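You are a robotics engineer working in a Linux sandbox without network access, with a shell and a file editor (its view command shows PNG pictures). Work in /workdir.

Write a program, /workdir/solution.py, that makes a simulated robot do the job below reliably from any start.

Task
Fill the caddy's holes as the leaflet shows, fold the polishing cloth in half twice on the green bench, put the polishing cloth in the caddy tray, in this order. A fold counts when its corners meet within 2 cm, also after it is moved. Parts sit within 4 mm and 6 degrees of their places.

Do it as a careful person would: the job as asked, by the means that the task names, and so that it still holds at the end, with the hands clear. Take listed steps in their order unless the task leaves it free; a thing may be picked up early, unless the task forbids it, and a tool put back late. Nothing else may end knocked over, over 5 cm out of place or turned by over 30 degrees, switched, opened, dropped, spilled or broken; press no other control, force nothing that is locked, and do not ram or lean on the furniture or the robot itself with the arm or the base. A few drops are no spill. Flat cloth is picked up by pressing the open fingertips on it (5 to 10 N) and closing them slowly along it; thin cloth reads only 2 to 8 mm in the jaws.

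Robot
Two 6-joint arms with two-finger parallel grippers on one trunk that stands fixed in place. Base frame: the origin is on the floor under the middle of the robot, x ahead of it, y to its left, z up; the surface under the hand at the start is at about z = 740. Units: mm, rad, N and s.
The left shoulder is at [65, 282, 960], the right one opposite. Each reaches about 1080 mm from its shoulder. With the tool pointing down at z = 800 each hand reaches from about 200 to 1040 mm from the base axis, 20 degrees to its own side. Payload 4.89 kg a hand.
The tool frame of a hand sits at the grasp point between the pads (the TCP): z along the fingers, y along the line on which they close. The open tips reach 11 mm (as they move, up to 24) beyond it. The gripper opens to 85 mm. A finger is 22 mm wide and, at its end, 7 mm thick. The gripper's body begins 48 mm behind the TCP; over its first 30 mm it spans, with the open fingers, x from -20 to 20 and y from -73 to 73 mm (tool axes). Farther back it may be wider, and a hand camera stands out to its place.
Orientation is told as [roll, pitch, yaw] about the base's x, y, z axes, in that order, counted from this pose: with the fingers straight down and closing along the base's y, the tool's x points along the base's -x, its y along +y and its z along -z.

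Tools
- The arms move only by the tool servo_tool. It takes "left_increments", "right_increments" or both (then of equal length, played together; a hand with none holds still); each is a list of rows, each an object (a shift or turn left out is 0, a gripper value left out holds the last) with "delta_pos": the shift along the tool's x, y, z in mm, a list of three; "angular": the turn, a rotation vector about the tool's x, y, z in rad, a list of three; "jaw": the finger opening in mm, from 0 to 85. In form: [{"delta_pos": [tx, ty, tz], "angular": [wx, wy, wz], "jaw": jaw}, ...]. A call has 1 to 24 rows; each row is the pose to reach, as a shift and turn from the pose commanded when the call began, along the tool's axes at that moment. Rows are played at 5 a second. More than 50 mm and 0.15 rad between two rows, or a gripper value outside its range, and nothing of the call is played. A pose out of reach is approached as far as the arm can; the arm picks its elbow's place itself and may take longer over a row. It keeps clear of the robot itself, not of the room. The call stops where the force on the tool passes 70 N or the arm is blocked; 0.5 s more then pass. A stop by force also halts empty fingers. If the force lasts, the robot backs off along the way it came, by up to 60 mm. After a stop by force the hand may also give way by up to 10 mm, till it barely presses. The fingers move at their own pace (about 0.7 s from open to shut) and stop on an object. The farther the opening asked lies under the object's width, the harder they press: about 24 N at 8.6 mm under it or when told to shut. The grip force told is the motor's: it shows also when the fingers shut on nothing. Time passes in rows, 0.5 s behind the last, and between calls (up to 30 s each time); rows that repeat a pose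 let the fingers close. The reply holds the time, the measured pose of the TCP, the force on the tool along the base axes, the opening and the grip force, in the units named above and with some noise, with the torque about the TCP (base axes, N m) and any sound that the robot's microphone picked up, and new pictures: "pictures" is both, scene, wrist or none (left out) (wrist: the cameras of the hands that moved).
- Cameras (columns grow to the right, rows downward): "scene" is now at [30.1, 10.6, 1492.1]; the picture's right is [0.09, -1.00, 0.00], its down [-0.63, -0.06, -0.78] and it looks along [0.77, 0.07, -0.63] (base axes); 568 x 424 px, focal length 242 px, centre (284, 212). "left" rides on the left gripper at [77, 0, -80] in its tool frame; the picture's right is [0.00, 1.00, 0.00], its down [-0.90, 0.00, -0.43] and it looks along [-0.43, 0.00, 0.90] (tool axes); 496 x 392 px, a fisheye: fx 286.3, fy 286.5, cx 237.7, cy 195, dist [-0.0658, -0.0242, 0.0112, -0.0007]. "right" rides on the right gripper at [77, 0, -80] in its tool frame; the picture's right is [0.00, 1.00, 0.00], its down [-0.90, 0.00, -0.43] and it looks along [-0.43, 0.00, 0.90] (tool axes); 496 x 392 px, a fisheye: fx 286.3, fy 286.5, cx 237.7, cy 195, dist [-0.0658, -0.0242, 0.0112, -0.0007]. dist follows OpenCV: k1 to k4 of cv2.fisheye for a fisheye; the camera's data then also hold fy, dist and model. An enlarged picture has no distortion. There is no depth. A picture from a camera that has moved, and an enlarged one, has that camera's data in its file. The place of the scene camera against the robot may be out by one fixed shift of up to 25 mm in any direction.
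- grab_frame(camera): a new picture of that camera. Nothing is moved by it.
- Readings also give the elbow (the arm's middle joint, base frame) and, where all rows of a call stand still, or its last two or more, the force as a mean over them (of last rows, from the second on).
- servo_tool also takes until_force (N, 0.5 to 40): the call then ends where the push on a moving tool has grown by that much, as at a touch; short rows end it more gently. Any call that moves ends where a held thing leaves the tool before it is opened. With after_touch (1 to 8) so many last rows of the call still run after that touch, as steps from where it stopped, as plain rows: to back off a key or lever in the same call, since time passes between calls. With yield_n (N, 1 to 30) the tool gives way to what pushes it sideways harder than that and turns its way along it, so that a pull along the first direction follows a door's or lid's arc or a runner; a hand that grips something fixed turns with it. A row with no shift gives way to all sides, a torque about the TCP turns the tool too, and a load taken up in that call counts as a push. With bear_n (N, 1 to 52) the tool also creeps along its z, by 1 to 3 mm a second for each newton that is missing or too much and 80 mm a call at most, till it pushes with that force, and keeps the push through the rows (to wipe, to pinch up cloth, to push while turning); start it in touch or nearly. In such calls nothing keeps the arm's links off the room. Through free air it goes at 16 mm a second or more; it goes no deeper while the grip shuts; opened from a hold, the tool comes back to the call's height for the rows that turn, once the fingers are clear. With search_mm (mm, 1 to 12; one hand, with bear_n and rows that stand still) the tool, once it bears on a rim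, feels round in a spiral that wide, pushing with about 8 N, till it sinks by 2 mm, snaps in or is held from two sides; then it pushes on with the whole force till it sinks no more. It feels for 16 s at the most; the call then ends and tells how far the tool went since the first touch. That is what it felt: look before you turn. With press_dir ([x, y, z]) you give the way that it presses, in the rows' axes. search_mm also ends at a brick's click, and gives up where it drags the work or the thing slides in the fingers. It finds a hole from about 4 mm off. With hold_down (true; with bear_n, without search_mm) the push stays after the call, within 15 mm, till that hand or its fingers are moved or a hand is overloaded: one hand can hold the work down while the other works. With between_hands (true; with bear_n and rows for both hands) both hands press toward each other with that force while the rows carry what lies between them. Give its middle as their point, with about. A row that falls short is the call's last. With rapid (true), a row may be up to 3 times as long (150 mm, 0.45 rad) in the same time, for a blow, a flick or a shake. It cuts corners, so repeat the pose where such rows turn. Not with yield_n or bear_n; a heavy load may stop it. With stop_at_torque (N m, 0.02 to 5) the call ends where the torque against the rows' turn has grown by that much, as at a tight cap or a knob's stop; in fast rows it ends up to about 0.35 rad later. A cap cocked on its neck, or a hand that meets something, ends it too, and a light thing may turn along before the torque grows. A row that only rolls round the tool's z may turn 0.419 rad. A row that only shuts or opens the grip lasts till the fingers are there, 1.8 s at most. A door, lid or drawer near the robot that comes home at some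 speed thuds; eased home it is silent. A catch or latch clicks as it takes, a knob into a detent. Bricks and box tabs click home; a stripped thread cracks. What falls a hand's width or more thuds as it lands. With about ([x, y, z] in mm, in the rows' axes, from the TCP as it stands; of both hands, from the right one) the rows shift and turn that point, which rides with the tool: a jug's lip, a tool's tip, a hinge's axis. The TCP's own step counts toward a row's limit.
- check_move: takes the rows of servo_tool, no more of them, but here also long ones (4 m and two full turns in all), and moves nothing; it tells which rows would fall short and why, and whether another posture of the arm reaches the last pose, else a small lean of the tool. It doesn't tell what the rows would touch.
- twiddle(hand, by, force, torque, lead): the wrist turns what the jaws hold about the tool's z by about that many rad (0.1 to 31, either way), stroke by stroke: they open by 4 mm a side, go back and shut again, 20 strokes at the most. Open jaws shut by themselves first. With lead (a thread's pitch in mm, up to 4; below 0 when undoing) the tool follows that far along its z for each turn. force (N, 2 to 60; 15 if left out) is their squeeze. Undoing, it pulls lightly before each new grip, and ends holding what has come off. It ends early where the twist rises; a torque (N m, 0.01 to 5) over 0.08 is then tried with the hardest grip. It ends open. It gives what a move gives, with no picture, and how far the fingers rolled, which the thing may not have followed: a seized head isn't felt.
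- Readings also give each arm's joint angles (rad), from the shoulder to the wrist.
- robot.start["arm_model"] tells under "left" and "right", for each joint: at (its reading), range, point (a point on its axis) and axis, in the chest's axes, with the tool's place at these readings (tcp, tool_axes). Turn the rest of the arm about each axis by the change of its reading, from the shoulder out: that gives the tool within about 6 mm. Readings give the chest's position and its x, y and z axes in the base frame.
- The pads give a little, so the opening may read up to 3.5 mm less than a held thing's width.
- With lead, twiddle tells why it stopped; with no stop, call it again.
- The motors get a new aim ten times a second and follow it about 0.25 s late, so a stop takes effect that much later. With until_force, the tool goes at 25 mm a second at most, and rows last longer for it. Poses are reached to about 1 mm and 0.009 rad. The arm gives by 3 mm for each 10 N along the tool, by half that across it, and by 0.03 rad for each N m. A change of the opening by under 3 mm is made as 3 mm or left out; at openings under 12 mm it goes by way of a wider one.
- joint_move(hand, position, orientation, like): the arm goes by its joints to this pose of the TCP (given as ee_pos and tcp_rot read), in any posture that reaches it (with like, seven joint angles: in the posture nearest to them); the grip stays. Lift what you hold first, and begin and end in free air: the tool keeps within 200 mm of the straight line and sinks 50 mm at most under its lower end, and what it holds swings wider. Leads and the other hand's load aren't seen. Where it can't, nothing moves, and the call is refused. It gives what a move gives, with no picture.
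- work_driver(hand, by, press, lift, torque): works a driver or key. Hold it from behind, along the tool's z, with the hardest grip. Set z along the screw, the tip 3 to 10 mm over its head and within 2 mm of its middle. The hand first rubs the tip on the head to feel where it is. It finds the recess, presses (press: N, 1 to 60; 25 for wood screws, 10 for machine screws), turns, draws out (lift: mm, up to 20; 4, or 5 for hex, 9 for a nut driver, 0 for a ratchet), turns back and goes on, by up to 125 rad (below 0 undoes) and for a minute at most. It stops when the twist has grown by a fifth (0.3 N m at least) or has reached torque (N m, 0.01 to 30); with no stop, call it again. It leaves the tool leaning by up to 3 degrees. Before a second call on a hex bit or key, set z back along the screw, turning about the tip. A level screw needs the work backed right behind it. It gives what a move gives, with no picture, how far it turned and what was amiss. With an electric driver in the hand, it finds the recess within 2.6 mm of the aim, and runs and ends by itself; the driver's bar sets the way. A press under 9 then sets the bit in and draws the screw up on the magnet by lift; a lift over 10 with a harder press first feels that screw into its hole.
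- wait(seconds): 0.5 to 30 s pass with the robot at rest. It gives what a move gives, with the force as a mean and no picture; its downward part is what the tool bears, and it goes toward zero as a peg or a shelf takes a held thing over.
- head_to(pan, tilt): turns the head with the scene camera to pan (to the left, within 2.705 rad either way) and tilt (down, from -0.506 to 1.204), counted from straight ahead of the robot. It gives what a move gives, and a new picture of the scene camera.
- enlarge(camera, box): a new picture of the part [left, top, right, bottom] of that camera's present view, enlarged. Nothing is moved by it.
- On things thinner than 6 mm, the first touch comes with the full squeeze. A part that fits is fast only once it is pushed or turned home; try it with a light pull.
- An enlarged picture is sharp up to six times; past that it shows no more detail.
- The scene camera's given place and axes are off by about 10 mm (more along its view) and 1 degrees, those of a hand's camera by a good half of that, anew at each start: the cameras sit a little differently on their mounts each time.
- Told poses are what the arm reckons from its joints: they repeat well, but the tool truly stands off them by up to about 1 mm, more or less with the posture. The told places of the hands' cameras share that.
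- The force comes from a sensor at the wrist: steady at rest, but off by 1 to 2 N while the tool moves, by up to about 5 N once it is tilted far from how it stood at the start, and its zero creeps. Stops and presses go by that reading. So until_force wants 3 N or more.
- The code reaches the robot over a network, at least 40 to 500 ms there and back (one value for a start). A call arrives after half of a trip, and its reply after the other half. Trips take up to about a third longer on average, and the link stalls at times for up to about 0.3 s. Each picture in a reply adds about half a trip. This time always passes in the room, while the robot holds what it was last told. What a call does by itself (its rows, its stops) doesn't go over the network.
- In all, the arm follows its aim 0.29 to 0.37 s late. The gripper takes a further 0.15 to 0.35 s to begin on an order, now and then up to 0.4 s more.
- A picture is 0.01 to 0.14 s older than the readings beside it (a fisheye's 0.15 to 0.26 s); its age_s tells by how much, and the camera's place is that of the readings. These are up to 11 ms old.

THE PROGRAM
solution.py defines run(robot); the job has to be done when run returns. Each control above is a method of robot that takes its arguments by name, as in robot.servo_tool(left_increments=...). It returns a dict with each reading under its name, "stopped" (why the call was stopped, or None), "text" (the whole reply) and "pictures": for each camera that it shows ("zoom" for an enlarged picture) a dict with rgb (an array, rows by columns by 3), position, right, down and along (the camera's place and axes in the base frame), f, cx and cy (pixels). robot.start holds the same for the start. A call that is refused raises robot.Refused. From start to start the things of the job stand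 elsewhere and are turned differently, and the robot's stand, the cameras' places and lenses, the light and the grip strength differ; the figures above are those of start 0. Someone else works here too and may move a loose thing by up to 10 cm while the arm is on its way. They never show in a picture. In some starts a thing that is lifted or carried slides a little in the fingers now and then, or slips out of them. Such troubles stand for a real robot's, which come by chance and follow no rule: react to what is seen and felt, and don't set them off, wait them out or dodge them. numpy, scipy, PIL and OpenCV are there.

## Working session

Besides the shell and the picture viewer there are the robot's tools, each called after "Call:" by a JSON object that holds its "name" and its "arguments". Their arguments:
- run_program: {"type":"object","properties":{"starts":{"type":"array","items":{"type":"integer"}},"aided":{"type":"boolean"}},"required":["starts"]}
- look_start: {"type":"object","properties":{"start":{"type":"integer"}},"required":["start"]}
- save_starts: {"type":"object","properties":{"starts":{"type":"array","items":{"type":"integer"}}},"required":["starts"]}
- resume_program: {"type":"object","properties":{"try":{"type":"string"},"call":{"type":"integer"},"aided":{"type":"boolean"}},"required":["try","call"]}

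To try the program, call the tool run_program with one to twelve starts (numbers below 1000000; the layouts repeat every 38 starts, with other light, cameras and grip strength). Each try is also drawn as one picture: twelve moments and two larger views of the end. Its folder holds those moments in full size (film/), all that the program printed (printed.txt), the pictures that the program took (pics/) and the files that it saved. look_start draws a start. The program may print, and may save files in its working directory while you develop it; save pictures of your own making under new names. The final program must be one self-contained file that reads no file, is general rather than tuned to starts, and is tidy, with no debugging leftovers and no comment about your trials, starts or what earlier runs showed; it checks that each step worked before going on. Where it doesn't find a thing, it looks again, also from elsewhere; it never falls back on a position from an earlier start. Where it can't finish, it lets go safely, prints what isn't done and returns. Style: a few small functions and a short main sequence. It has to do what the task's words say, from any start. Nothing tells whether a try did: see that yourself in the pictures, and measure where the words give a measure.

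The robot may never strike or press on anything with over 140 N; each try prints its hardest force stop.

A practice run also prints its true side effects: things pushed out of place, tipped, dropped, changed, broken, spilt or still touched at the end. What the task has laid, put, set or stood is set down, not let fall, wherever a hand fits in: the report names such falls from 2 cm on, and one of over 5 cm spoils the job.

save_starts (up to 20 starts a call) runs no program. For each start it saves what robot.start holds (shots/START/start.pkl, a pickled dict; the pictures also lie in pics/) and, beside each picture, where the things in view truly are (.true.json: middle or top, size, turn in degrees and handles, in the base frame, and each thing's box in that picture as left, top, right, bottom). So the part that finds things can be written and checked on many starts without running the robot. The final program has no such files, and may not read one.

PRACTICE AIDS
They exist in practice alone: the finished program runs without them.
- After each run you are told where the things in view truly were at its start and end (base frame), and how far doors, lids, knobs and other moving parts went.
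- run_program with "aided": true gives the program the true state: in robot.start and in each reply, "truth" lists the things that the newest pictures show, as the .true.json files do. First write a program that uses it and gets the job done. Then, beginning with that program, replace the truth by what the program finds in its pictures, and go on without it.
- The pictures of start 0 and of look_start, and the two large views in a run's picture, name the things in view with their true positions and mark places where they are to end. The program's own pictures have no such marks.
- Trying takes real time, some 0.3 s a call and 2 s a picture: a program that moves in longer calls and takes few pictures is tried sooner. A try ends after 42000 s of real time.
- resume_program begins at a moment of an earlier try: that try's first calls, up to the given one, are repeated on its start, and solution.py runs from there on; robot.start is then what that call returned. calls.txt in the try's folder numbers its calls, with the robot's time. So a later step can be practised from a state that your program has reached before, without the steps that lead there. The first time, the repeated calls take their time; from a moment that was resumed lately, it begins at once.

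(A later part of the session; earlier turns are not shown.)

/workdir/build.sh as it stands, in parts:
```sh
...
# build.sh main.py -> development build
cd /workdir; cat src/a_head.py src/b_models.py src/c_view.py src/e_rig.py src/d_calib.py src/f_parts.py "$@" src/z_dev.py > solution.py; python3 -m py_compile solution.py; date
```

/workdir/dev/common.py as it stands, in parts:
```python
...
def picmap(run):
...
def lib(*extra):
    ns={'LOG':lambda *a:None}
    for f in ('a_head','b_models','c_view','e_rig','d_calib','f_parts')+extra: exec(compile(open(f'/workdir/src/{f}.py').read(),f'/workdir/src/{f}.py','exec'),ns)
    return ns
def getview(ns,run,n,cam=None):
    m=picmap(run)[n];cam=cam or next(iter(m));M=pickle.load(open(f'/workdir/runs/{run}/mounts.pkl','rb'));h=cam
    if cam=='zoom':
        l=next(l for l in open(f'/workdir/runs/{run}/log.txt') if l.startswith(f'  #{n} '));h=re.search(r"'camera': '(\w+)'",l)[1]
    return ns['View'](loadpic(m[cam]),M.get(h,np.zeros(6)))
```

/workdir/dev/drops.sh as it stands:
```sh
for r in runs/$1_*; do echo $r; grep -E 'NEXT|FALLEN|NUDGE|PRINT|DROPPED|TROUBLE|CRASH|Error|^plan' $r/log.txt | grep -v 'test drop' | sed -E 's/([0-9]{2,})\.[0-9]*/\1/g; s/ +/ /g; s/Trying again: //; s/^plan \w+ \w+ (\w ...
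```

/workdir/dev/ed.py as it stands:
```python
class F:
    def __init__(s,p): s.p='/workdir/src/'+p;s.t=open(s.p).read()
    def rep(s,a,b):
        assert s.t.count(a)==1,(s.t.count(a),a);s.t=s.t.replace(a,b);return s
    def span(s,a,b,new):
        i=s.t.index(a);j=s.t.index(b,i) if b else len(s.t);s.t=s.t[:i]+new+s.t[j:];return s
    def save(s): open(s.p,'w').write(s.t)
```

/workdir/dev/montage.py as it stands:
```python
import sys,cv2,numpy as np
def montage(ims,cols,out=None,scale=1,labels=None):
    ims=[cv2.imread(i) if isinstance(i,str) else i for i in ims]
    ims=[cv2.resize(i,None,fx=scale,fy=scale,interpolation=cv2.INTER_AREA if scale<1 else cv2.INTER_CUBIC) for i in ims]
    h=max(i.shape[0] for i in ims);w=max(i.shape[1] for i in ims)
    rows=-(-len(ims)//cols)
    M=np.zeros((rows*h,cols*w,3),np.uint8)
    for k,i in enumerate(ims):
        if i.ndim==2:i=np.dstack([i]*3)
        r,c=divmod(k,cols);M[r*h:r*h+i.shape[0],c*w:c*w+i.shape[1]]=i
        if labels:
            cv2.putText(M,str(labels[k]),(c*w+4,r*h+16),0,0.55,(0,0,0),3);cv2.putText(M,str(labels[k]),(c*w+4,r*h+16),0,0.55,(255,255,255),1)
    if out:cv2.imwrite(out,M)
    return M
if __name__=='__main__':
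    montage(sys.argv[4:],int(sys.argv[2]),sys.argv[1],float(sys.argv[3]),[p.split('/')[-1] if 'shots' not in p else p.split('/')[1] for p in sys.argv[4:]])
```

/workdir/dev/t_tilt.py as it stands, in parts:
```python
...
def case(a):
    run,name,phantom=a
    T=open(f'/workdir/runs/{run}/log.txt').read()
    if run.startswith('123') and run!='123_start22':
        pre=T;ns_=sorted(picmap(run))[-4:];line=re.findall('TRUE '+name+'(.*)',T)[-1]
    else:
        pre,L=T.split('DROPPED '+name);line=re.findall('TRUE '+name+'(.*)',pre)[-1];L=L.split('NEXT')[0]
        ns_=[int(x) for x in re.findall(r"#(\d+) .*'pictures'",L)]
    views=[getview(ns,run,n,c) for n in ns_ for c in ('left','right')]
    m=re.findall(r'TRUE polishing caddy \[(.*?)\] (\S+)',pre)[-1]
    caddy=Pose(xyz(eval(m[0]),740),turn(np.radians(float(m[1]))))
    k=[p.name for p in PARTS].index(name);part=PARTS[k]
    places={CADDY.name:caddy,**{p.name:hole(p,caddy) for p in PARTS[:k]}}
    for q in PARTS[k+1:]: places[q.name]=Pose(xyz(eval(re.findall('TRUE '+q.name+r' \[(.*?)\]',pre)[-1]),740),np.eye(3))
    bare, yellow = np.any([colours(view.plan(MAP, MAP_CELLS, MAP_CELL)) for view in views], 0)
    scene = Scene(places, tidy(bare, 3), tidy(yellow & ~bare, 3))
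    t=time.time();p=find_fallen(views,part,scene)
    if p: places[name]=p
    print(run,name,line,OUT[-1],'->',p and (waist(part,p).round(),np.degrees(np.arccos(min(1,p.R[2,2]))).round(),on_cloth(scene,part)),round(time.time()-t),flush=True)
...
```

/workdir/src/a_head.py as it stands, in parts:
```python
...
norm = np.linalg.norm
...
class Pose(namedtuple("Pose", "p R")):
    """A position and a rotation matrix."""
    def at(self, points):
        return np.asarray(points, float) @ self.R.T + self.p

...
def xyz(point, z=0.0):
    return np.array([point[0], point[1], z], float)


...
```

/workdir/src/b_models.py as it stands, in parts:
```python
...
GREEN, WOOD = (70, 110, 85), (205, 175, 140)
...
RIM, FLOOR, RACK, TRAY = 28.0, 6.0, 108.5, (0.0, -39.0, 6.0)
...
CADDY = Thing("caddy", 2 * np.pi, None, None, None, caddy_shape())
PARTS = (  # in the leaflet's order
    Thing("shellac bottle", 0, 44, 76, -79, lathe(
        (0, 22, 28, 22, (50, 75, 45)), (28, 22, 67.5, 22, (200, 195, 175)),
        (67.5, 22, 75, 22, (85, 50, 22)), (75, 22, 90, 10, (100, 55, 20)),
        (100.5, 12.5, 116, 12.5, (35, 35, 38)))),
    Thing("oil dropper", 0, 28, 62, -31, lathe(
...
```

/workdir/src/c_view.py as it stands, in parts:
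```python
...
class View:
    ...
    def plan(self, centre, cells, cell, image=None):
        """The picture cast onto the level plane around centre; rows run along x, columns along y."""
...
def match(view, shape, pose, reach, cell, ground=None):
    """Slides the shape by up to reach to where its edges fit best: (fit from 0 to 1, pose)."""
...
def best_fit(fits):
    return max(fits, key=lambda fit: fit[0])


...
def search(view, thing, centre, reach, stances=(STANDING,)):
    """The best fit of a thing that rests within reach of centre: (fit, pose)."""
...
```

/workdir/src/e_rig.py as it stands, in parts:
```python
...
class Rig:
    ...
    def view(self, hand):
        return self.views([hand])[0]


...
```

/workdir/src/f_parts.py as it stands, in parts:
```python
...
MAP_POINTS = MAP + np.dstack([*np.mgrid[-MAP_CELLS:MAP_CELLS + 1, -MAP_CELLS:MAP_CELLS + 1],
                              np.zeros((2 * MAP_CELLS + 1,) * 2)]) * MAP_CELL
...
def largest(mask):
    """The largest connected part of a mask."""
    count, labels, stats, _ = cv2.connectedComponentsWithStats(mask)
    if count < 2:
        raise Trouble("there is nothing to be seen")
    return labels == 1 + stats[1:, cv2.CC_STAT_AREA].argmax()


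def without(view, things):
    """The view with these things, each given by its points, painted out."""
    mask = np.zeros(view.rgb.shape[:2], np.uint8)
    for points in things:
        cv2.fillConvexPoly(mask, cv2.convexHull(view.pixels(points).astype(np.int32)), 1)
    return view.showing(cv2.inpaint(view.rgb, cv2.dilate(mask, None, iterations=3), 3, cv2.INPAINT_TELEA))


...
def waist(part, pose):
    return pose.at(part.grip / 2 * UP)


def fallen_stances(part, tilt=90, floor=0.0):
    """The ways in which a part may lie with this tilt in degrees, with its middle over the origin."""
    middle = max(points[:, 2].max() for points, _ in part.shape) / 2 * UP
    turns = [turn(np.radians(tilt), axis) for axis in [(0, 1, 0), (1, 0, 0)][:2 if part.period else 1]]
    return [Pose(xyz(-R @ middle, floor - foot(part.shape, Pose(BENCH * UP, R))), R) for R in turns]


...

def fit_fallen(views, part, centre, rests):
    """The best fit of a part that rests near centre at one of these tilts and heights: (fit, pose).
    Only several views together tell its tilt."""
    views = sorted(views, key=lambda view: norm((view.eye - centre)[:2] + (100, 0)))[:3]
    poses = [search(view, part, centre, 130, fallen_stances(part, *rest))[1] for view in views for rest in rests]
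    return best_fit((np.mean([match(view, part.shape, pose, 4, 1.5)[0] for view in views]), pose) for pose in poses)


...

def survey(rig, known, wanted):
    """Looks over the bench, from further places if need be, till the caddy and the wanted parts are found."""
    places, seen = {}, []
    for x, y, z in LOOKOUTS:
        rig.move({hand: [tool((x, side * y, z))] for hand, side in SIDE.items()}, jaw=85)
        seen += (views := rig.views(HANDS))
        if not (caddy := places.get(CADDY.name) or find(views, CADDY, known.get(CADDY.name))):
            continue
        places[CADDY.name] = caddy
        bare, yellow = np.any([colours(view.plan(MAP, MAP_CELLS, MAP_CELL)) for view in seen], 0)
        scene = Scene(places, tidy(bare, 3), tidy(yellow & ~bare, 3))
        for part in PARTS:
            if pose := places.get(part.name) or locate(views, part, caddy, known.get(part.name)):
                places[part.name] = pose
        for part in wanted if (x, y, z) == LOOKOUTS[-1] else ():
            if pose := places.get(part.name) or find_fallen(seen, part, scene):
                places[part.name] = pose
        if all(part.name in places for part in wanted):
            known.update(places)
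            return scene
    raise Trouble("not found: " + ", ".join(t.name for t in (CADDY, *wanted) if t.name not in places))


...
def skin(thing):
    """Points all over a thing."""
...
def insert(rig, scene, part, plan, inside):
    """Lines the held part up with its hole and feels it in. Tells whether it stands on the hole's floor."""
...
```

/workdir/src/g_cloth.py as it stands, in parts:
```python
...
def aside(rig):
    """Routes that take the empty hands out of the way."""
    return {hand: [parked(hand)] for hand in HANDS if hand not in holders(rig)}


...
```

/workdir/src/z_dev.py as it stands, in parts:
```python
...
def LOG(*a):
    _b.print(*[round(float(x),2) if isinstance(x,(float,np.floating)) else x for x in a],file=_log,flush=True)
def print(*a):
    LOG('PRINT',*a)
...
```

Call:
{"name": "run_program", "arguments": {"starts": [20,22,28,32], "aided": true}}

```text
start 20: the program ran to its end; ended at 437 s after 175 calls; force stops 0; side effects: none; picture: runs/124_start20/film.png
truly, at the start (base frame, mm): polishing caddy middle [799.0, -206.0, 754.0], turned 52.0 degrees; shellac bottle middle [908.0, 217.0, 798.0], turned -162.0 degrees; oil dropper middle [1005.0, 275.0, 791.0], turned 15.0 degrees; beeswax jar middle [920.0, 126.0, 767.0], turned -31.0 degrees; cork block middle [813.0, 424.0, 762.0], turned 0.0 degrees; polishing cloth middle [670.0, 174.0, 755.0], its own corners [[632.0, 269.0, 741.0], [715.0, 208.0, 742.0], [642.0, 58.0, 741.0], [657.0, 91.0, 755.0]], 22% lying open; green bench top [928.0, -20.0, 740.0], turned -90.0 degrees; caddy tray top [830.0, -230.0, 746.0], turned 52.0 degrees
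truly, at the end (base frame, mm): polishing caddy middle [800.0, -206.0, 754.0], turned 52.0 degrees; shellac bottle middle [666.0, -202.0, 804.0], turned 151.0 degrees; oil dropper middle [695.0, -165.0, 797.0], turned 55.0 degrees; beeswax jar middle [635.0, 207.0, 768.0], turned -34.0 degrees; cork block middle [813.0, 424.0, 762.0], turned 0.0 degrees; polishing cloth middle [669.0, 181.0, 749.0], its own corners [[638.0, 301.0, 741.0], [723.0, 225.0, 742.0], [641.0, 56.0, 741.0], [623.0, 96.0, 741.0]], 29% lying open; green bench top [928.0, -20.0, 740.0], turned -90.0 degrees; caddy tray top [830.0, -230.0, 746.0], turned 52.0 degrees
real 456

start 22: the program ran to its end; ended at 688 s after 258 calls; force stops 0; side effects: none; picture: runs/124_start22/film.png
truly, at the start (base frame, mm): polishing caddy middle [786.0, -357.0, 754.0], turned -43.0 degrees; shellac bottle middle [729.0, -122.0, 798.0], turned -142.0 degrees; oil dropper middle [790.0, 190.0, 791.0], turned -135.0 degrees; beeswax jar middle [923.0, -101.0, 767.0], turned -3.0 degrees; cork block middle [732.0, 317.0, 762.0], turned -10.0 degrees; polishing cloth middle [617.0, 166.0, 757.0], its own corners [[575.0, 263.0, 741.0], [660.0, 207.0, 741.0], [585.0, 37.0, 741.0], [644.0, 93.0, 757.0]], 21% lying open; green bench top [878.0, -20.0, 740.0], turned -90.0 degrees; caddy tray top [759.0, -385.0, 746.0], turned -43.0 degrees
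truly, at the end (base frame, mm): polishing caddy middle [785.0, -354.0, 754.0], turned -45.0 degrees; shellac bottle middle [805.0, -221.0, 804.0], turned -167.0 degrees; oil dropper middle [840.0, -255.0, 797.0], turned 121.0 degrees; beeswax jar middle [878.0, -294.0, 773.0], turned 11.0 degrees; cork block middle [921.0, -336.0, 768.0], turned 136.0 degrees; polishing cloth middle [630.0, 176.0, 753.0], its own corners [[581.0, 282.0, 741.0], [703.0, 245.0, 747.0], [576.0, 44.0, 741.0], [652.0, 89.0, 747.0]], 27% lying open; green bench top [878.0, -20.0, 740.0], turned -90.0 degrees; caddy tray top [758.0, -382.0, 746.0], turned -45.0 degrees
real 792

start 28: the program ran to its end; ended at 660 s after 275 calls; force stops 0; side effects: none; picture: runs/124_start28/film.png
truly, at the start (base frame, mm): polishing caddy middle [749.0, -250.0, 754.0], turned 160.0 degrees; shellac bottle middle [992.0, 289.0, 798.0], turned 69.0 degrees; oil dropper middle [831.0, -11.0, 791.0], turned -168.0 degrees; beeswax jar middle [763.0, 64.0, 767.0], turned -139.0 degrees; cork block middle [862.0, 278.0, 762.0], turned 11.0 degrees; polishing cloth middle [627.0, 310.0, 756.0], its own corners [[590.0, 394.0, 741.0], [680.0, 345.0, 743.0], [610.0, 181.0, 741.0], [623.0, 216.0, 741.0]], 23% lying open; green bench top [878.0, 30.0, 740.0], turned -90.0 degrees; caddy tray top [762.0, -213.0, 746.0], turned 160.0 degrees
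truly, at the end (base frame, mm): polishing caddy middle [749.0, -250.0, 754.0], turned 160.0 degrees; shellac bottle middle [785.0, -378.0, 804.0], turned -122.0 degrees; oil dropper middle [740.0, -361.0, 797.0], turned 122.0 degrees; beeswax jar middle [688.0, -342.0, 773.0], turned 170.0 degrees; cork block middle [633.0, -323.0, 768.0], turned -20.0 degrees; polishing cloth middle [625.0, 307.0, 752.0], its own corners [[591.0, 395.0, 741.0], [680.0, 351.0, 743.0], [627.0, 179.0, 750.0], [626.0, 202.0, 742.0]], 26% lying open; green bench top [878.0, 30.0, 740.0], turned -90.0 degrees; caddy tray top [762.0, -213.0, 746.0], turned 160.0 degrees
real 664

start 32: the program ran to its end; ended at 682 s after 264 calls; force stops 0; side effects: none; picture: runs/124_start32/film.png
truly, at the start (base frame, mm): polishing caddy middle [764.0, -376.0, 754.0], turned 92.0 degrees; shellac bottle middle [788.0, -126.0, 798.0], turned 42.0 degrees; oil dropper middle [899.0, 169.0, 791.0], turned 74.0 degrees; beeswax jar middle [874.0, -70.0, 767.0], turned 85.0 degrees; cork block middle [834.0, 13.0, 762.0], turned -71.0 degrees; polishing cloth middle [617.0, 187.0, 758.0], its own corners [[579.0, 275.0, 741.0], [668.0, 205.0, 741.0], [605.0, 74.0, 741.0], [589.0, 105.0, 767.0]], 20% lying open; green bench top [878.0, -20.0, 740.0], turned -90.0 degrees; caddy tray top [803.0, -375.0, 746.0], turned 92.0 degrees
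truly, at the end (base frame, mm): polishing caddy middle [764.0, -376.0, 754.0], turned 92.0 degrees; shellac bottle middle [659.0, -459.0, 804.0], turned -74.0 degrees; oil dropper middle [656.0, -411.0, 797.0], turned 106.0 degrees; beeswax jar middle [654.0, -357.0, 773.0], turned -1.0 degrees; cork block middle [652.0, -298.0, 768.0], turned 92.0 degrees; polishing cloth middle [599.0, 185.0, 750.0], its own corners [[553.0, 269.0, 741.0], [649.0, 188.0, 741.0], [611.0, 76.0, 741.0], [586.0, 98.0, 769.0]], 21% lying open; green bench top [878.0, -20.0, 740.0], turned -90.0 degrees; caddy tray top [803.0, -375.0, 746.0], turned 92.0 degrees
real 752
```

```bash
cd /workdir; bash dev/drops.sh 124
```

```text
runs/124_start20

NEXT shellac bottle 0.01 [907 216 778 ] 0.0
DROPPED shellac bottle [681, 279, 800] 5
NEXT shellac bottle 0.0 [681 280 778 ] 0.0  plan False left 0.0
PRINT stopped in row 3 (left hand): the held thing left the tool; the commanded pose is now the meas
NEXT shellac bottle 0.0 [680 285 778 ] 0.0  plan False left 0.0
PRINT stopped in row 3 (left hand): the held thing left the tool; the commanded pose is now the meas
NEXT shellac bottle 0.0 [679 288 778 ] 0.0  plan False left 0.0
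NEXT shellac bottle 0.01 [778 47 778 ] 0.0  plan True left 0.0
NEXT oil dropper 11 [1005 274 771 ] 0.0
DROPPED oil dropper [717, 255, 792] 10
NEXT oil dropper 0.01 [721 257 771 ] 0.0  plan False left 0.0
NEXT oil dropper 0.43 [771 55 771 ] 0.0  plan True right 0.0
NEXT beeswax jar 5.68 [920 124 765 ] 0.0
DROPPED beeswax jar [635, 207, 768] 1
FALLEN 0.28 0.33
TROUBLE not found: beeswax jar
runs/124_start22

NEXT shellac bottle 0.01 [ 729 -121 778 ] 0.0
DROPPED shellac bottle [640, 59, 798] 1
NEXT shellac bottle 0.01 [640 58 778 ] 0.0  plan False right 0.0
NEXT shellac bottle 0.02 [699 -58 778 ] 0.0  plan True right 0.0
NEXT oil dropper 14 [791 189 771 ] 0.0
DROPPED oil dropper [648, 182, 759] 86
FALLEN 0.25 0.69
NEXT oil dropper 48 [651 160 754 ] 90  plan False right 38
NEXT oil dropper 23 [669 -59 754 ] 90  plan False right 23
NEXT oil dropper 17 [ 595 -152 754 ] 90  plan False right 17
NEXT oil dropper 0.57 [701 -58 771 ] 0.0  plan True right 0.0
NEXT beeswax jar 7.13 [ 923 -102 765 ] 0.0
PRINT the beeswax jar is not in the jaws
NEXT beeswax jar 5.13 [ 933 -198 765 ] 0.0  plan True right 1.0
NEXT cork block 0.3 [732 316 761] 0.0  plan False left 0.0
NEXT cork block 11 [701 -60 761] 0.0
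DROPPED cork block [652, 96, 766] 4
FALLEN 0.36 0.92
NEXT cork block 0.41 [652 94 761] 0.0  plan False right 0.0
NEXT cork block 12 [698 -59 761] 0.0  plan True right 0.0
runs/124_start28

NEXT shellac bottle 2.66 [990 288 778 ] 0.0  plan False left 2.5
PRINT stopped in row 4 (left hand): the held thing left the tool; the commanded pose is now the meas
NEXT shellac bottle 2.5 [990 298 778 ] 0.0  plan False left 2.5
NEXT shellac bottle 0.0 [666 91 778 ] 0.0
DROPPED shellac bottle [596, 215, 763] 92
NEXT shellac bottle 47 [604 233 762 ] 90  plan False left 23
NEXT shellac bottle 0.01 [699 60 778 ] 0.0  plan True right 0.0
NEXT oil dropper 0.01 [831 -12 771 ] 0.0
DROPPED oil dropper [610, 271, 757] 89
NEXT oil dropper 54 [622 284 754 ] 90  plan False left 38
NEXT oil dropper 24 [679 89 754 ] 90  plan False right 23
NEXT oil dropper 0.04 [609 -47 771 ] 0.0  plan True right 0.0
NEXT beeswax jar 3.72 [762 65 765 ] 0.0
DROPPED beeswax jar [655, 229, 770] 5
NEXT beeswax jar 0.03 [655 227 765 ] 0.0  plan False left 0.0
NEXT beeswax jar 3.71 [696 62 765 ] 0.0  plan True right 0.0
NEXT cork block 9.54 [862 276 761] 0.0
DROPPED cork block [683, 256, 764] 3
NEXT cork block 3.62 [684 255 761] 0.0  plan False right 2.5
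NEXT cork block 9.16 [699 59 761] 0.0  plan True right 0.0
runs/124_start32

NEXT shellac bottle 0.02 [ 787 -126 778 ] 0.0
DROPPED shellac bottle [698, 257, 762] 90
NEXT shellac bottle 9.05 [679 248 762 ] 90  plan False left 8.75
NEXT shellac bottle 0.02 [699 -59 778 ] 0.0  plan True right 0.0
NEXT oil dropper 0.04 [900 169 771 ] 0.0  plan False left 0.0
NEXT oil dropper 2.24 [700 -61 771 ] 0.0
DROPPED oil dropper [635, 203, 764] 78
NEXT oil dropper 56 [654 211 754 ] 90  plan False left 43
NEXT oil dropper 22 [723 -44 754 ] 90  plan False left 17
NEXT oil dropper 2.23 [ 609 -160 771 ] 0.0  plan True right 0.0
NEXT beeswax jar 4.51 [873 -70 765 ] 0.0
DROPPED beeswax jar [655, 215, 769] 6
NEXT beeswax jar 0.03 [656 215 765 ] 0.0  plan False left 0.0
NEXT beeswax jar 4.52 [698 -59 765 ] 0.0  plan True right 0.0
NEXT cork block 12 [834 13 761] 0.0
DROPPED cork block [639, 174, 771] 16
FALLEN 0.46 0.85
NEXT cork block 1.46 [640 174 761] 0.0  plan False left 0.0
NEXT cork block 10 [696 -55 761] 0.0  plan True right 0.0
```

```bash
cd /workdir/dev; cat > t_jar.py <<'E'
from common import *
ns=lib('g_cloth');globals().update(ns)
run='124_start20';ns_=sorted(picmap(run))[-4:]
views=[getview(ns,run,n,c) for n in ns_ for c in ('left','right')]
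c=np.array([669,181,740.]);part=PARTS[2]
near=sorted(views, key=lambda view: norm((view.eye - c)[:2] + (100, 0)))[:3]
cv2.imwrite('../view/a.png',np.hstack([v.plan(xyz(c,760),170,0.9)[::-1,::-1,::-1] for v in near]))
P=Pose(np.array([635,207,743.]),np.eye(3))
for g in (GREEN,WOOD,(200,170,40)): print(g,[round(match(v,part.shape,P,6,1.5,g)[0],2) for v in near])
for z in (0,3):
    f,p=fit_fallen(views,part,c,[(t,z) for t in (0,20,90)]);print(z,f,waist(part,p))
E
python3 t_jar.py
```

```text
(70, 110, 85) [0.27, 0.18, 0.38]
(205, 175, 140) [0.32, 0.04, 0.37]
(200, 170, 40) [0.49, 0.21, 0.3]
0 0.32509076098601025 [679.96 263.78 772.73]
3 0.3374009778102239 [676.65 260.92 768.  ]
```

View /workdir/view/a.png

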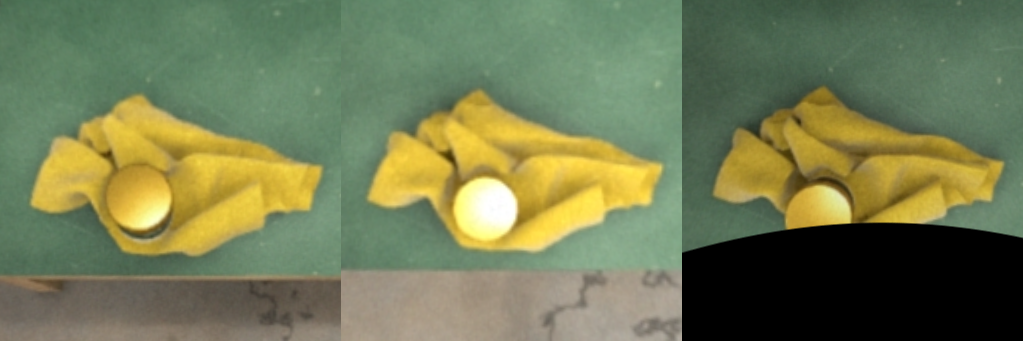

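```bash
cd /workdir/dev; cat >> t_jar.py <<'E'
print([round(norm((v.eye-P.p)[:2])) for v in views])
for g in (GREEN,WOOD,(200,170,40)): print(g,[round(match(v,part.shape,P,6,1.5,g)[0],2) for v in views])
for z in (0,3):
    f,p=fit_fallen(views[1::2],part,c,[(t,z) for t in (0,20,90)]);print(z,f,waist(part,p))
E
python3 t_jar.py
```

```text
(70, 110, 85) [0.27, 0.18, 0.38]
(205, 175, 140) [0.32, 0.04, 0.37]
(200, 170, 40) [0.49, 0.21, 0.3]
0 0.32509076098601025 [679.96 263.78 772.73]
3 0.3374009778102239 [676.65 260.92 768.  ]
[19, 430, 106, 369, 229, 643, 118, 387]
(70, 110, 85) [0.18, 0.59, 0.38, 0.6, 0.44, 0.12, 0.27, 0.6]
(205, 175, 140) [0.04, 0.68, 0.37, 0.65, 0.54, 0.29, 0.32, 0.74]
(200, 170, 40) [0.21, 0.37, 0.3, 0.32, 0.44, 0.23, 0.49, 0.47]
0 0.5970563888549805 [634.83 206.73 765.  ]
3 0.6916255553563436 [634.06 204.81 768.  ]
```

```bash
cd /workdir; python3 - <<'E'
import sys;sys.path.insert(0,'dev')
from ed import F
F('f_parts.py').span('def fit_fallen(','def survey(','''def fit_fallen(views, part, centre, rests, distance=0):
    """The best fit of a part that rests near centre at one of these tilts and heights: (fit, pose).
    Only several views together tell its tilt; they are taken from about this far aside."""
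    views = sorted(views, key=lambda view: abs(norm((view.eye - centre)[:2] + (100, 0)) - distance))[:3]
    poses = [search(view, part, centre, 130, fallen_stances(part, *rest))[1] for view in views for rest in rests]
    return best_fit((np.mean([match(view, part.shape, pose, 4, 1.5)[0] for view in views]), pose) for pose in poses)


def find_fallen(views, part, scene):
    """The pose of a part that has fallen onto the caddy or the cloth, or None."""
    others = [scene.places[other.name].at(skin(other)) for other in PARTS if other.name in scene.places]
    views, heap = [without(view, others) for view in views], MAP_POINTS[largest(scene.cloth)].mean(0)
    tilts = (0, 20, 40, 65, 90, 120, 150, 180)[:5 if part.period else 8]
    fits = [fit_fallen(views, part, scene.places[CADDY.name].p, [(0, RIM), (90, RIM), *((t, FLOOR) for t in tilts)])]
    if part.name == "beeswax jar":  # its lid is as yellow as the cloth
        fits.append(fit_fallen(views, part, heap, [(tilt, 3) for tilt in tilts[:5]], 400))
    else:
        fits.append(fit_fallen(map(bared, views), part, heap, [(tilt, 0) for tilt in tilts[:5]]))
    LOG('FALLEN',*[f for f,p in fits])
    fit, pose = best_fit(fits)
    return pose if fit > 0.43 else None


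''').save()
E
cd dev; sed -i "s/P.map(case,.*/P.map(case,[('124_start20','beeswax jar',0),('122_start6','beeswax jar',1)],1)/; s/run.startswith('123')/run[:3] in ('123','124')/" t_tilt.py; python3 t_tilt.py; cd ..; cp src/f_parts.py old/f_parts_v7.py; cat dev/story.py | head -40; python3 dev/story.py 116 | cut -c1-260
```

```text
124_start20 beeswax jar  [635.0, 207.0, 768.0] -34.0 1 [0.28, 0.69] -> (array([635., 205., 768.]), np.float64(0.0), np.True_) 53
122_start6 beeswax jar  [646.0, -291.0, 774.0] 18.0 89 [0.68, 0.32] -> (array([ 646., -291.,  774.]), np.float64(90.0), np.False_) 53
# story.py RUN [starts]: the cloth's story in few words
import sys,glob,re,ast,numpy as np
def pairs(C):
    C=np.array(C,float);d=lambda i,j:np.linalg.norm(C[i]-C[j]);p=lambda i,j:np.linalg.norm((C[i]-C[j])[:2])
    m=max(d(i,j) for i in range(4) for j in range(i))
    if m<70: return f'<{m:.0f}>'
    a=min([((0,1),(2,3)),((1,2),(0,3))],key=lambda q:d(*q[0])+d(*q[1]))
    a=sorted(a,key=lambda q:-C[q[0]][1])
    return '<'+' '.join(f'{d(i,j):.0f}' for i,j in a)+'>'
for f in sorted(glob.glob(f'/workdir/runs/{sys.argv[1]}_start*/log.txt'),key=lambda f:int(f.split('start')[1].split('/')[0])):
    st=f.split('start')[1].split('/')[0]
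    if sys.argv[2:] and st not in sys.argv[2:]: continue
    style="t";out=[];C=None;n=0;free=0;wait=0
    for l in open(f):
        if m:=re.match(r'  #(\d+) ',l): n=int(m[1])
        if 'TRUE polishing cloth' in l: C=ast.literal_eval(l[l.index('[['):l.index(']]')+2])
        if l.startswith('SITE'): out.append(f'\n   SITE#{n}({l.split()[1][:3]},{float(l.split()[2]):.0f})')
        if l.startswith('SHEET'): out.append('s'+l.split()[1].lstrip('0'))
        w=l.split()
        if l.startswith('ENTER pinch_up'): style=w[3][0]
        if "'bear_n': 7" in l:
            h=re.search(r' ([LR])\d+ \[([^\]]*)\]',l);P=np.array(h[2].split(),float);wd=float(re.search(r' w([\d.]+)',l)[1])
            d=np.linalg.norm(np.array(C)[:,:2]-P[:2],axis=1) if C else np.array([99])
            out.append((h[1] if style=='h' else h[1].lower())+(str(d.argmin()) if d.min()<(60 if style=='h' else 24) else '?')+('x' if wd<0.25 else f'w{wd:.0f}' if wd>2.4 else ''))
        if l.startswith('NEAT'): out.append('n({:.0f},{:.0f},{:.0f})'.format(*map(float,w[1:])))
        if l.startswith('CURL'):
            P=np.array(C,float) if C else None;near=sorted(np.argsort(P[:,0])[:2],key=lambda i:-P[i,1]) if C else 0
            out.append('c'+w[1][0]+w[2]+(f'/{P[near[w[1]=="right"],2]-740:.0f}' if C else ''))
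        if l.startswith('SPAN'): out.append('sp'+w[1][:3])
        if l.startswith('ENTER lay_by_one'): out.append('one')
        if l.startswith('ENTER swivel'): out.append('SWIVEL')
        if l.startswith('ENTER fold'): out.append(f'F#{n}')
        if l.startswith('EXIT') and w[1] in('fold','stow','slide_out'): out.append({'fo':'fold','se':'fold2','st':'stow','sl':'slide'}[w[1][:2]]+(pairs(C) if C else ''))
        if l.startswith('OBLONG'): ob='ob('+','.join(x[1:] if x[0]=='0' else x for x in (w[1],w[2],w[4]))+')'
        if 'neatly folded' in l: out.append(ob)

        if l.startswith('STOWED'): out.append(f'STOWED#{n}:'+l.split()[1][:3])
        if l.startswith(('PRINT','CRASH','REFUSED')): out.append(f'[#{n} '+l.strip().replace('PRINT ','').replace('Trying again: ','')[:42]+']')
        if 'out of reach,' in l: out.append(f'(reach#{n})')
        if 'thud' in l: out.append(f'(thud#{n})')
151: 
   SITE#120(527,-90) s.18 l0 one s.35 r2 s.32 l1 sp254 s.81 n(291,35,25) cl2/1 cr1/1 F#170 n(293,22,11) n(280,1,1) n(278,0,1) fold<5 7> s.5 s.5 slide<5 7> F#215 n(145,0,1) n(137,37,12) n(143,16,0) fold<10> s.26 s.26 slide<10> stow<11> s.24 STOWED#280:78.
152: 
   SITE#136(527,-62) s.17 l0 one s.48 r? s.5 r1 sp255 s.8 n(287,33,0) cl2/1 cr0/1 F#186 n(288,18,0) n(285,13,0) n(286,4,0) fold<8 3> s.5 s.5 slide<9 3> F#231 n(146,0,0) n(143,0,15) n(140,10,15) fold<7> s.26 s.26 slide<12> stow<7> s.24 STOWED#297:81.
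153: 
   SITE#121(528,-90) s.17 l0w31 l0 one s.44 r? s.47 r1x r1w10 sp254 s.63 SWIVEL s.63 l2w36 l2 one s.36 r? s.44 r3 one s.4 l1 s.41 r2 sp238 s.37 l1 sp218 s.38 r3 s.41 l2w37 l2 l2 sp255 s.79 n(293,0,17) cl11/22 L1w4 R0 s.82 n(292,22,3) cl12/12 L2 R3 s.86 n(289,0
   SITE#371(528,-90) s.43 l0 one s.3 r2w36 r2 s.36 l1 sp254 s.73 L0 R3 s.86 n(286,33,36) cl3/1 cr0/1 F#446 n(286,9,0) [#454 a corner of the cloth has been stubbed] 
   SITE#460(519,-90) s.86 l0w33 l0w3 one s.44 r2w36 r2 s.28 r3 sp254 s.52 l? s.49 l0w26 l0 s.59 SWIVEL s.61 L2x L2w3 R3w4 s.53 l? one s.35 r2w36 r2w28 r2 s.54 r3 s.69 L1w3 R2 s.87 n(293,0,12) cl3/1 cr0/1 F#642 n(292,29,2) n(281,29,22) n(283,4,1) fold<4 1> s.5 
   SITE#717(528,-90) s.38 l? one s.43 r? s.29 s.29 l0 sp253 s.52 one s.35 r2 [#773 stopped in row 15 (right hand): the held t] one 
   SITE#785(527,-90) s.29 l2w37 l2 one s.42 r? s.4 r3 sp254 s.65 l1 s.38 r0 sp254 s.81 n(262,10,11) SWIVEL s.85 L3 R0 s.97 n(289,6,10) cl10/10 L2 R1 s.74 SWIVEL s.75 L3 R0 s.82 n(287,0,17) F#944 n(287,2,12) n(274,16,14) [#968 the cloth's edge does not lie flat
   SITE#977(528,-90) s.97 L3 R0 s.88 n(292,4,14) cl1/1 cr5/5 F#1005 n(294,1,7) n(280,19,23) n(281,38,6) fold<2 6> s.5 s.5 slide<2 5> F#1049 n(143,1,0) n(142,33,20) n(142,30,6) fold<10> s.26 s.26 slide<14> stow<10> s.24 STOWED#1114:80.
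154: [#21 stopped in row 5 (left hand): the held thi] (thud#75) [#75 stopped in row 4 (left hand): the held thi] [#90 stopped in row 5 (left hand): the held thi] [#100 the beeswax jar is not where it was] 
   SITE#148(529,100) s.16 l2 one s.41 r0 s.37 r1 s.27 l2 sp253 s.28 r0 s.23 l? one s.27 s.26 one s.29 s.3 l?w8 one s.29 r0 s.33 l3 s.95 n(294,35,5) cl2/1 cr8/7 L2 R1 s.94 n(293,0,0) cl10/11 L3w3 R0x R0 s.84 n(290,24,17) cl3/1 cr2/1 F#358 n(290,10,2) n(284,15,0
155: 
   SITE#105(529,-90) s.19 l0w2 one s.33 r?w4 s.45 r1 sp253 s.71 l3 s.44 r2 s.87 n(292,25,12) cl3/3 cr2/1 F#186 n(291,22,0) [#194 a corner of the cloth has been stubbed] 
   SITE#200(530,-90) s.86 l3w3 one s.42 r? s.43 l2 sp255 s.45 r3 sp254 s.6 SWIVEL s.6 L0w3 R3 s.77 n(284,30,39) cl0/1 cr1/1 F#292 n(283,16,15) n(279,31,0) n(276,9,22) fold<10 5> s.5 s.5 slide<10 5> F#336 n(148,0,14) n(136,21,14) n(137,0,5) fold<17> s.26 s.26 s
156: [#69 the beeswax jar is not where it was] [#84 stopped in row 5 (right hand): the held th] 
   SITE#131(528,-90) s.18 l0 one s.35 r?w3 s.52 r1 sp255 s.66 l3x l3 s.4 r0 s.92 n(289,36,15) cl0/1 cr0/1 F#216 n(289,9,2) n(284,21,1) n(286,0,0) fold<1 2> s.51 s.51 slide<1 2> F#260 n(143,0,2) n(142,4,5) n(142,0,2) fold<6> s.26 s.26 slide<7> stow<7> s.24 STOW
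157: [#41 stopped in row 9 (right hand): the held th] [#61 the oil dropper is not in the jaws] [#80 the oil dropper is not in the jaws] [#99 the oil dropper is not in the jaws] [#120 the oil dropper is not in the jaws] [#139 the oil dropper is not in the jaws]
158: [#53 the beeswax jar is not where it was] 
   SITE#115(528,-58) s.18 l2 one s.41 r? s.43 r3 s.77 n(287,27,0) cl3/2 cr4/3 F#168 n(287,16,16) n(286,0,0) n(289,1,0) fold<5 4> s.51 s.51 slide<5 4> F#213 n(142,0,2) n(135,5,13) n(134,12,22) fold<13> s.26 s.26 slide<14> stow<8> s.25 STOWED#279:79.
159: 
   SITE#121(527,-29) s.15 l2 one s.42 r0 s.43 r1 s.69 L3 R0 s.97 n(292,9,8) cl3/1 cr0/1 F#190 n(294,0,0) n(288,1,5) n(290,0,1) fold<4 1> s.5 s.5 slide<4 1> F#236 n(142,0,1) n(138,9,31) n(139,21,6) fold<6> s.26 s.26 slide<7> stow<9> s.24 STOWED#301:77.
160: (thud#41) [#41 stopped in row 8 (right hand): the held th] [#135 stopped in row 5 (right hand): the held th] [#164 the cork block is not where it was] 
   SITE#207(528,-84) s.16 l0 one s.43 r? s.44 r1 sp255 s.59 l?w8 s.5 r0 s.51 l1 sp253 s.69 L2 R3 s.84 n(287,3,11) cl12/11 L1 R0 s.86 n(282,15,33) L2 R3 s.86 n(285,8,0) F#366 n(286,0,5) n(283,28,6) n(286,9,0) fold<2 12> s.5 s.5 slide<2 12> F#411 n(140,17,0) n(1
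   SITE#482(528,-84) R?w6 one 
   SITE#501(528,-84) s.23 l3 one s.5 r? s.47 r2x r2 sp254 s.58 r1x r1 s.36 l0w3 sp253 s.38 l3 one s.38 r1 s.47 l0w3 sp254 s.78 n(290,39,12) cl9/10 L3 R2 s.83 n(266,11,6) SWIVEL s.79 L0w7 R1 s.8 n(292,0,23) cl8/9 L3 R2 s.85 n(264,20,7) SWIVEL s.82 l1 one s.38 r
   SITE#848(528,-84) s.97 L0 R3 s.83 n(293,14,3) cl4/3 cr0/1 F#876 n(294,2,0) n(273,16,5) [#901 the cloth's edge does not lie flat] 
   SITE#910(528,-84) s.97 L0 R3 s.83 n(294,6,6) cl4/3 cr1/1 F#938 n(295,2,0) n(276,20,1) n(277,26,10) fold<13 8> s.5 s.49 slide<13 9> F#983 n(140,24,0) n(143,10,12) n(145,1,0) fold<23> s.26 s.25 slide<24> stow<21> s.24 STOWED#1048:83.
161: 
   SITE#106(577,-90) s.27 l0 one s.44 r? s.51 r1 sp254 s.61 SWIVEL s.59 l2 one s.43 r3 s.96 n(292,0,29) cl10/15 L1 R0 s.81 n(295,5,12) cl6/7 cr7/6 L2 R3 s.96 n(298,0,0) cl11/13 L1 R0 s.84 n(290,7,10) F#275 n(290,0,4) n(275,34,1) n(282,0,3) fold<2 2> s.5 s.5 sl
162: [#79 stopped in row 10 (left hand): the held th] [#89 the cork block is not where it was] [#99 the cork block is not where it was] [#109 the cork block is not where it was] [#119 the cork block is not where it was] [#129 the cork block is not where it was
```

```bash
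cd /workdir; python3 - <<'E'
import glob,re,ast,numpy as np
for f in sorted(glob.glob('runs/105_*/log.txt')+glob.glob('runs/114_*/log.txt')+glob.glob('runs/116_*/log.txt')):
    s=open(f).read()
    for att in s.split('\nSITE')[1:]:
        F=re.findall(r'FOLDED (\S+) (.*)',att)
        if len(F)<2: continue
        a=att[att.index('ENTER fold'):]
        N=re.findall(r'NEAT (\S+) (\S+) (\S+)',a)
        O=re.findall(r'OBLONG \S+ \S+ (\S+) (\S+) (\S+) (\S+)',a)
        C=np.array(ast.literal_eval(re.findall(r'cloth (\[\[.*?\]\])',att)[-1]),float)
        g=lambda C:max(np.linalg.norm(p-q) for p in C for q in C)
        f1=np.array(ast.literal_eval(F[0][1]));f2=np.array(ast.literal_eval(F[1][1]))
        f1=f1[np.lexsort((f1[:,2],f1[:,1]<0))];f2=f2[np.argsort(f2[:,2])]
        fmt=lambda A:' '.join(','.join(map(str,p)) for p in A)
        print(f.split('/')[1].replace('_start','/'),f'{g(f2):2.0f}>{g(C):2.0f}',*[f'{float(n[0]):.0f}' for n in N[:6]],'|',fmt(f1),'|',fmt(f2),'|',*[f'{float(o[2]):.0f}x{float(o[3]):.0f}:{o[1][1:]}' for o in (O[0],O[-2],O[-1])])
E
```

```text
105/137 14>16 291 287 285 146 138 136 | -3,148,4 0,146,5 -2,-144,1 -5,-144,10 | -4,69,1 -1,62,1 1,72,5 2,72,11 | 151x303:.96 153x154:.95 149x147:.97
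105/138 12>15 290 289 290 147 141 145 | 0,146,1 -3,144,3 0,-145,1 1,-146,11 | -1,74,1 -5,71,5 -5,71,6 -4,70,12 | 153x303:.97 153x154:.97 148x149:.97
105/139 11>15 289 288 286 142 141 142 | -10,140,1 -1,144,1 -4,-146,5 2,-148,5 | -1,72,3 -6,62,5 -4,72,7 -3,65,7 | 153x304:.95 155x152:.98 150x152:.91
105/139 14>17 291 283 281 144 146 146 | -2,143,1 -5,147,7 -5,-145,5 1,-146,11 | 0,74,1 1,68,4 -4,73,8 -3,65,11 | 152x303:.97 153x152:.98 145x147:.95
105/140 13>22 285 278 284 136 142 142 | -6,181,9 -7,179,11 -20,-109,1 -15,-109,10 | -5,71,1 -1,72,1 -4,73,5 -2,66,13 | 152x304:.95 153x151:.97 148x151:.95
105/141 26>23 289 280 281 138 136 137 | 12,146,2 2,158,14 -8,-137,5 -18,-120,5 | -3,69,1 22,61,2 5,77,8 3,72,11 | 153x305:.95 152x155:.97 151x150:.95
105/142  6>13 292 289 290 144 137 140 | -2,147,1 0,148,5 -1,-144,1 0,-147,4 | -1,70,1 -3,74,3 -2,73,4 0,71,7 | 151x304:.97 152x155:.97 149x150:.95
105/143  9>15 296 287 286 140 144 143 | -1,144,1 -1,149,7 1,-146,2 1,-146,4 | 1,71,4 -1,73,4 -4,75,6 -7,73,7 | 150x306:.95 154x153:.94 155x148:.92
105/144 10>14 292 284 286 143 143 143 | -3,145,1 0,145,8 -2,-147,4 0,-146,10 | -2,72,1 -6,71,9 -1,75,10 -1,68,10 | 153x303:.96 155x153:.96 147x152:.96
105/145 12>18 294 284 287 142 144 144 | -1,147,1 -3,146,14 -6,-145,2 0,-145,11 | 0,73,2 0,73,7 -1,73,12 3,68,13 | 153x307:.94 152x153:.97 146x148:.96
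105/146  8>61 293 288 289 141 145 147 | -2,144,1 -13,139,10 -3,-148,5 0,-148,6 | -2,73,1 -1,68,3 -6,74,6 -6,68,6 | 154x305:.94 155x145:.96 175x164:.82
105/146 18>13 294 283 282 146 136 141 | -20,110,1 -13,113,9 -5,-183,4 -1,-181,6 | -5,56,1 -1,71,6 -3,73,8 3,70,8 | 150x306:.97 154x153:.95 150x147:.95
105/147  9> 8 291 285 287 146 135 136 | -3,146,1 2,146,8 -6,-143,1 -10,-145,6 | -5,57,1 -4,63,3 -5,65,4 -7,61,4 | 153x305:.95 153x152:.97 146x151:.96
105/148 12> 9 288 287 285 145 141 141 | -3,146,6 2,143,7 0,-147,2 -2,-145,2 | 4,65,1 -2,70,1 2,77,2 3,76,4 | 155x303:.95 157x153:.95 148x150:.97
114/149 11> 6 289 285 289 146 137 134 | -6,146,1 -2,146,6 -5,-148,1 -4,-147,1 | -1,65,1 -2,74,4 -5,70,4 -3,75,5 | 154x304:.96 156x153:.97 149x147:.98
114/150 11>18 289 289 289 142 135 142 | -4,147,1 -8,143,3 -9,-147,2 -1,-146,8 | -1,72,1 -4,70,4 -5,75,7 -1,67,11 | 154x305:.94 153x152:.97 148x147:.96
116/151 10>11 293 280 278 145 137 143 | -18,109,1 -22,106,2 -9,-187,2 -4,-184,5 | -1,72,1 -2,73,5 -6,72,7 3,68,7 | 152x304:.96 153x152:.97 149x146:.97
116/152  8> 7 288 285 286 146 143 140 | -3,147,1 -3,142,8 -3,-144,1 -4,-146,2 | 2,70,1 -3,74,4 -1,73,5 -1,75,6 | 152x301:.97 153x153:.97 149x148:.97
116/153 10>10 294 280 281 143 142 142 | -5,183,6 -8,182,7 -18,-109,1 -17,-111,7 | -4,73,1 -2,73,1 -6,66,1 -2,70,9 | 151x302:.97 155x154:.96 149x147:.97
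116/154 14>11 290 284 282 145 141 134 | -5,182,2 -5,179,3 -17,-113,4 -13,-117,4 | -3,69,1 7,77,7 -2,70,10 -2,72,10 | 153x307:.96 154x154:.97 151x149:.96
116/155 16>12 283 279 276 148 136 137 | -8,139,1 0,144,4 -2,-146,1 -5,-143,4 | -23,17,2 -20,33,3 -23,26,3 -16,31,7 | 152x307:.95 153x155:.96 147x150:.96
116/156  7> 7 289 284 286 143 142 142 | -1,148,1 -1,147,1 -1,-144,1 -1,-144,3 | -2,74,4 -2,76,5 -3,70,8 -5,74,8 | 153x303:.97 154x153:.97 148x149:.97
116/158 13> 8 287 286 289 142 135 134 | -2,147,1 -1,144,5 -5,-145,1 -3,-147,3 | -1,61,1 0,74,4 -3,69,5 -1,71,6 | 154x303:.96 156x153:.96 148x150:.97
116/159  7> 9 294 288 290 142 138 139 | 0,147,1 1,150,3 -2,-145,1 -1,-146,1 | -3,75,4 -3,72,5 -8,71,6 -4,70,7 | 151x306:.95 153x152:.97 148x152:.96
116/160 13>14 286 283 286 140 140 146 | -4,145,1 -6,144,2 -2,-145,2 -7,-139,11 | -2,74,1 -8,70,3 -4,75,4 0,77,11 | 151x301:.97 152x146:.94 140x148:.93
116/160 24>21 295 276 277 140 143 145 | -5,150,1 -16,144,3 2,-149,1 -2,-142,2 | -15,52,1 -4,72,1 -8,69,2 -4,73,2 | 150x303:.96 152x154:.96 149x148:.97
116/161  7>14 290 275 282 143 145 145 | -11,142,3 -13,143,3 -3,-146,1 -1,-148,2 | -4,69,1 -5,68,1 -2,73,1 0,71,5 | 150x303:.97 154x151:.96 148x154:.94
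```

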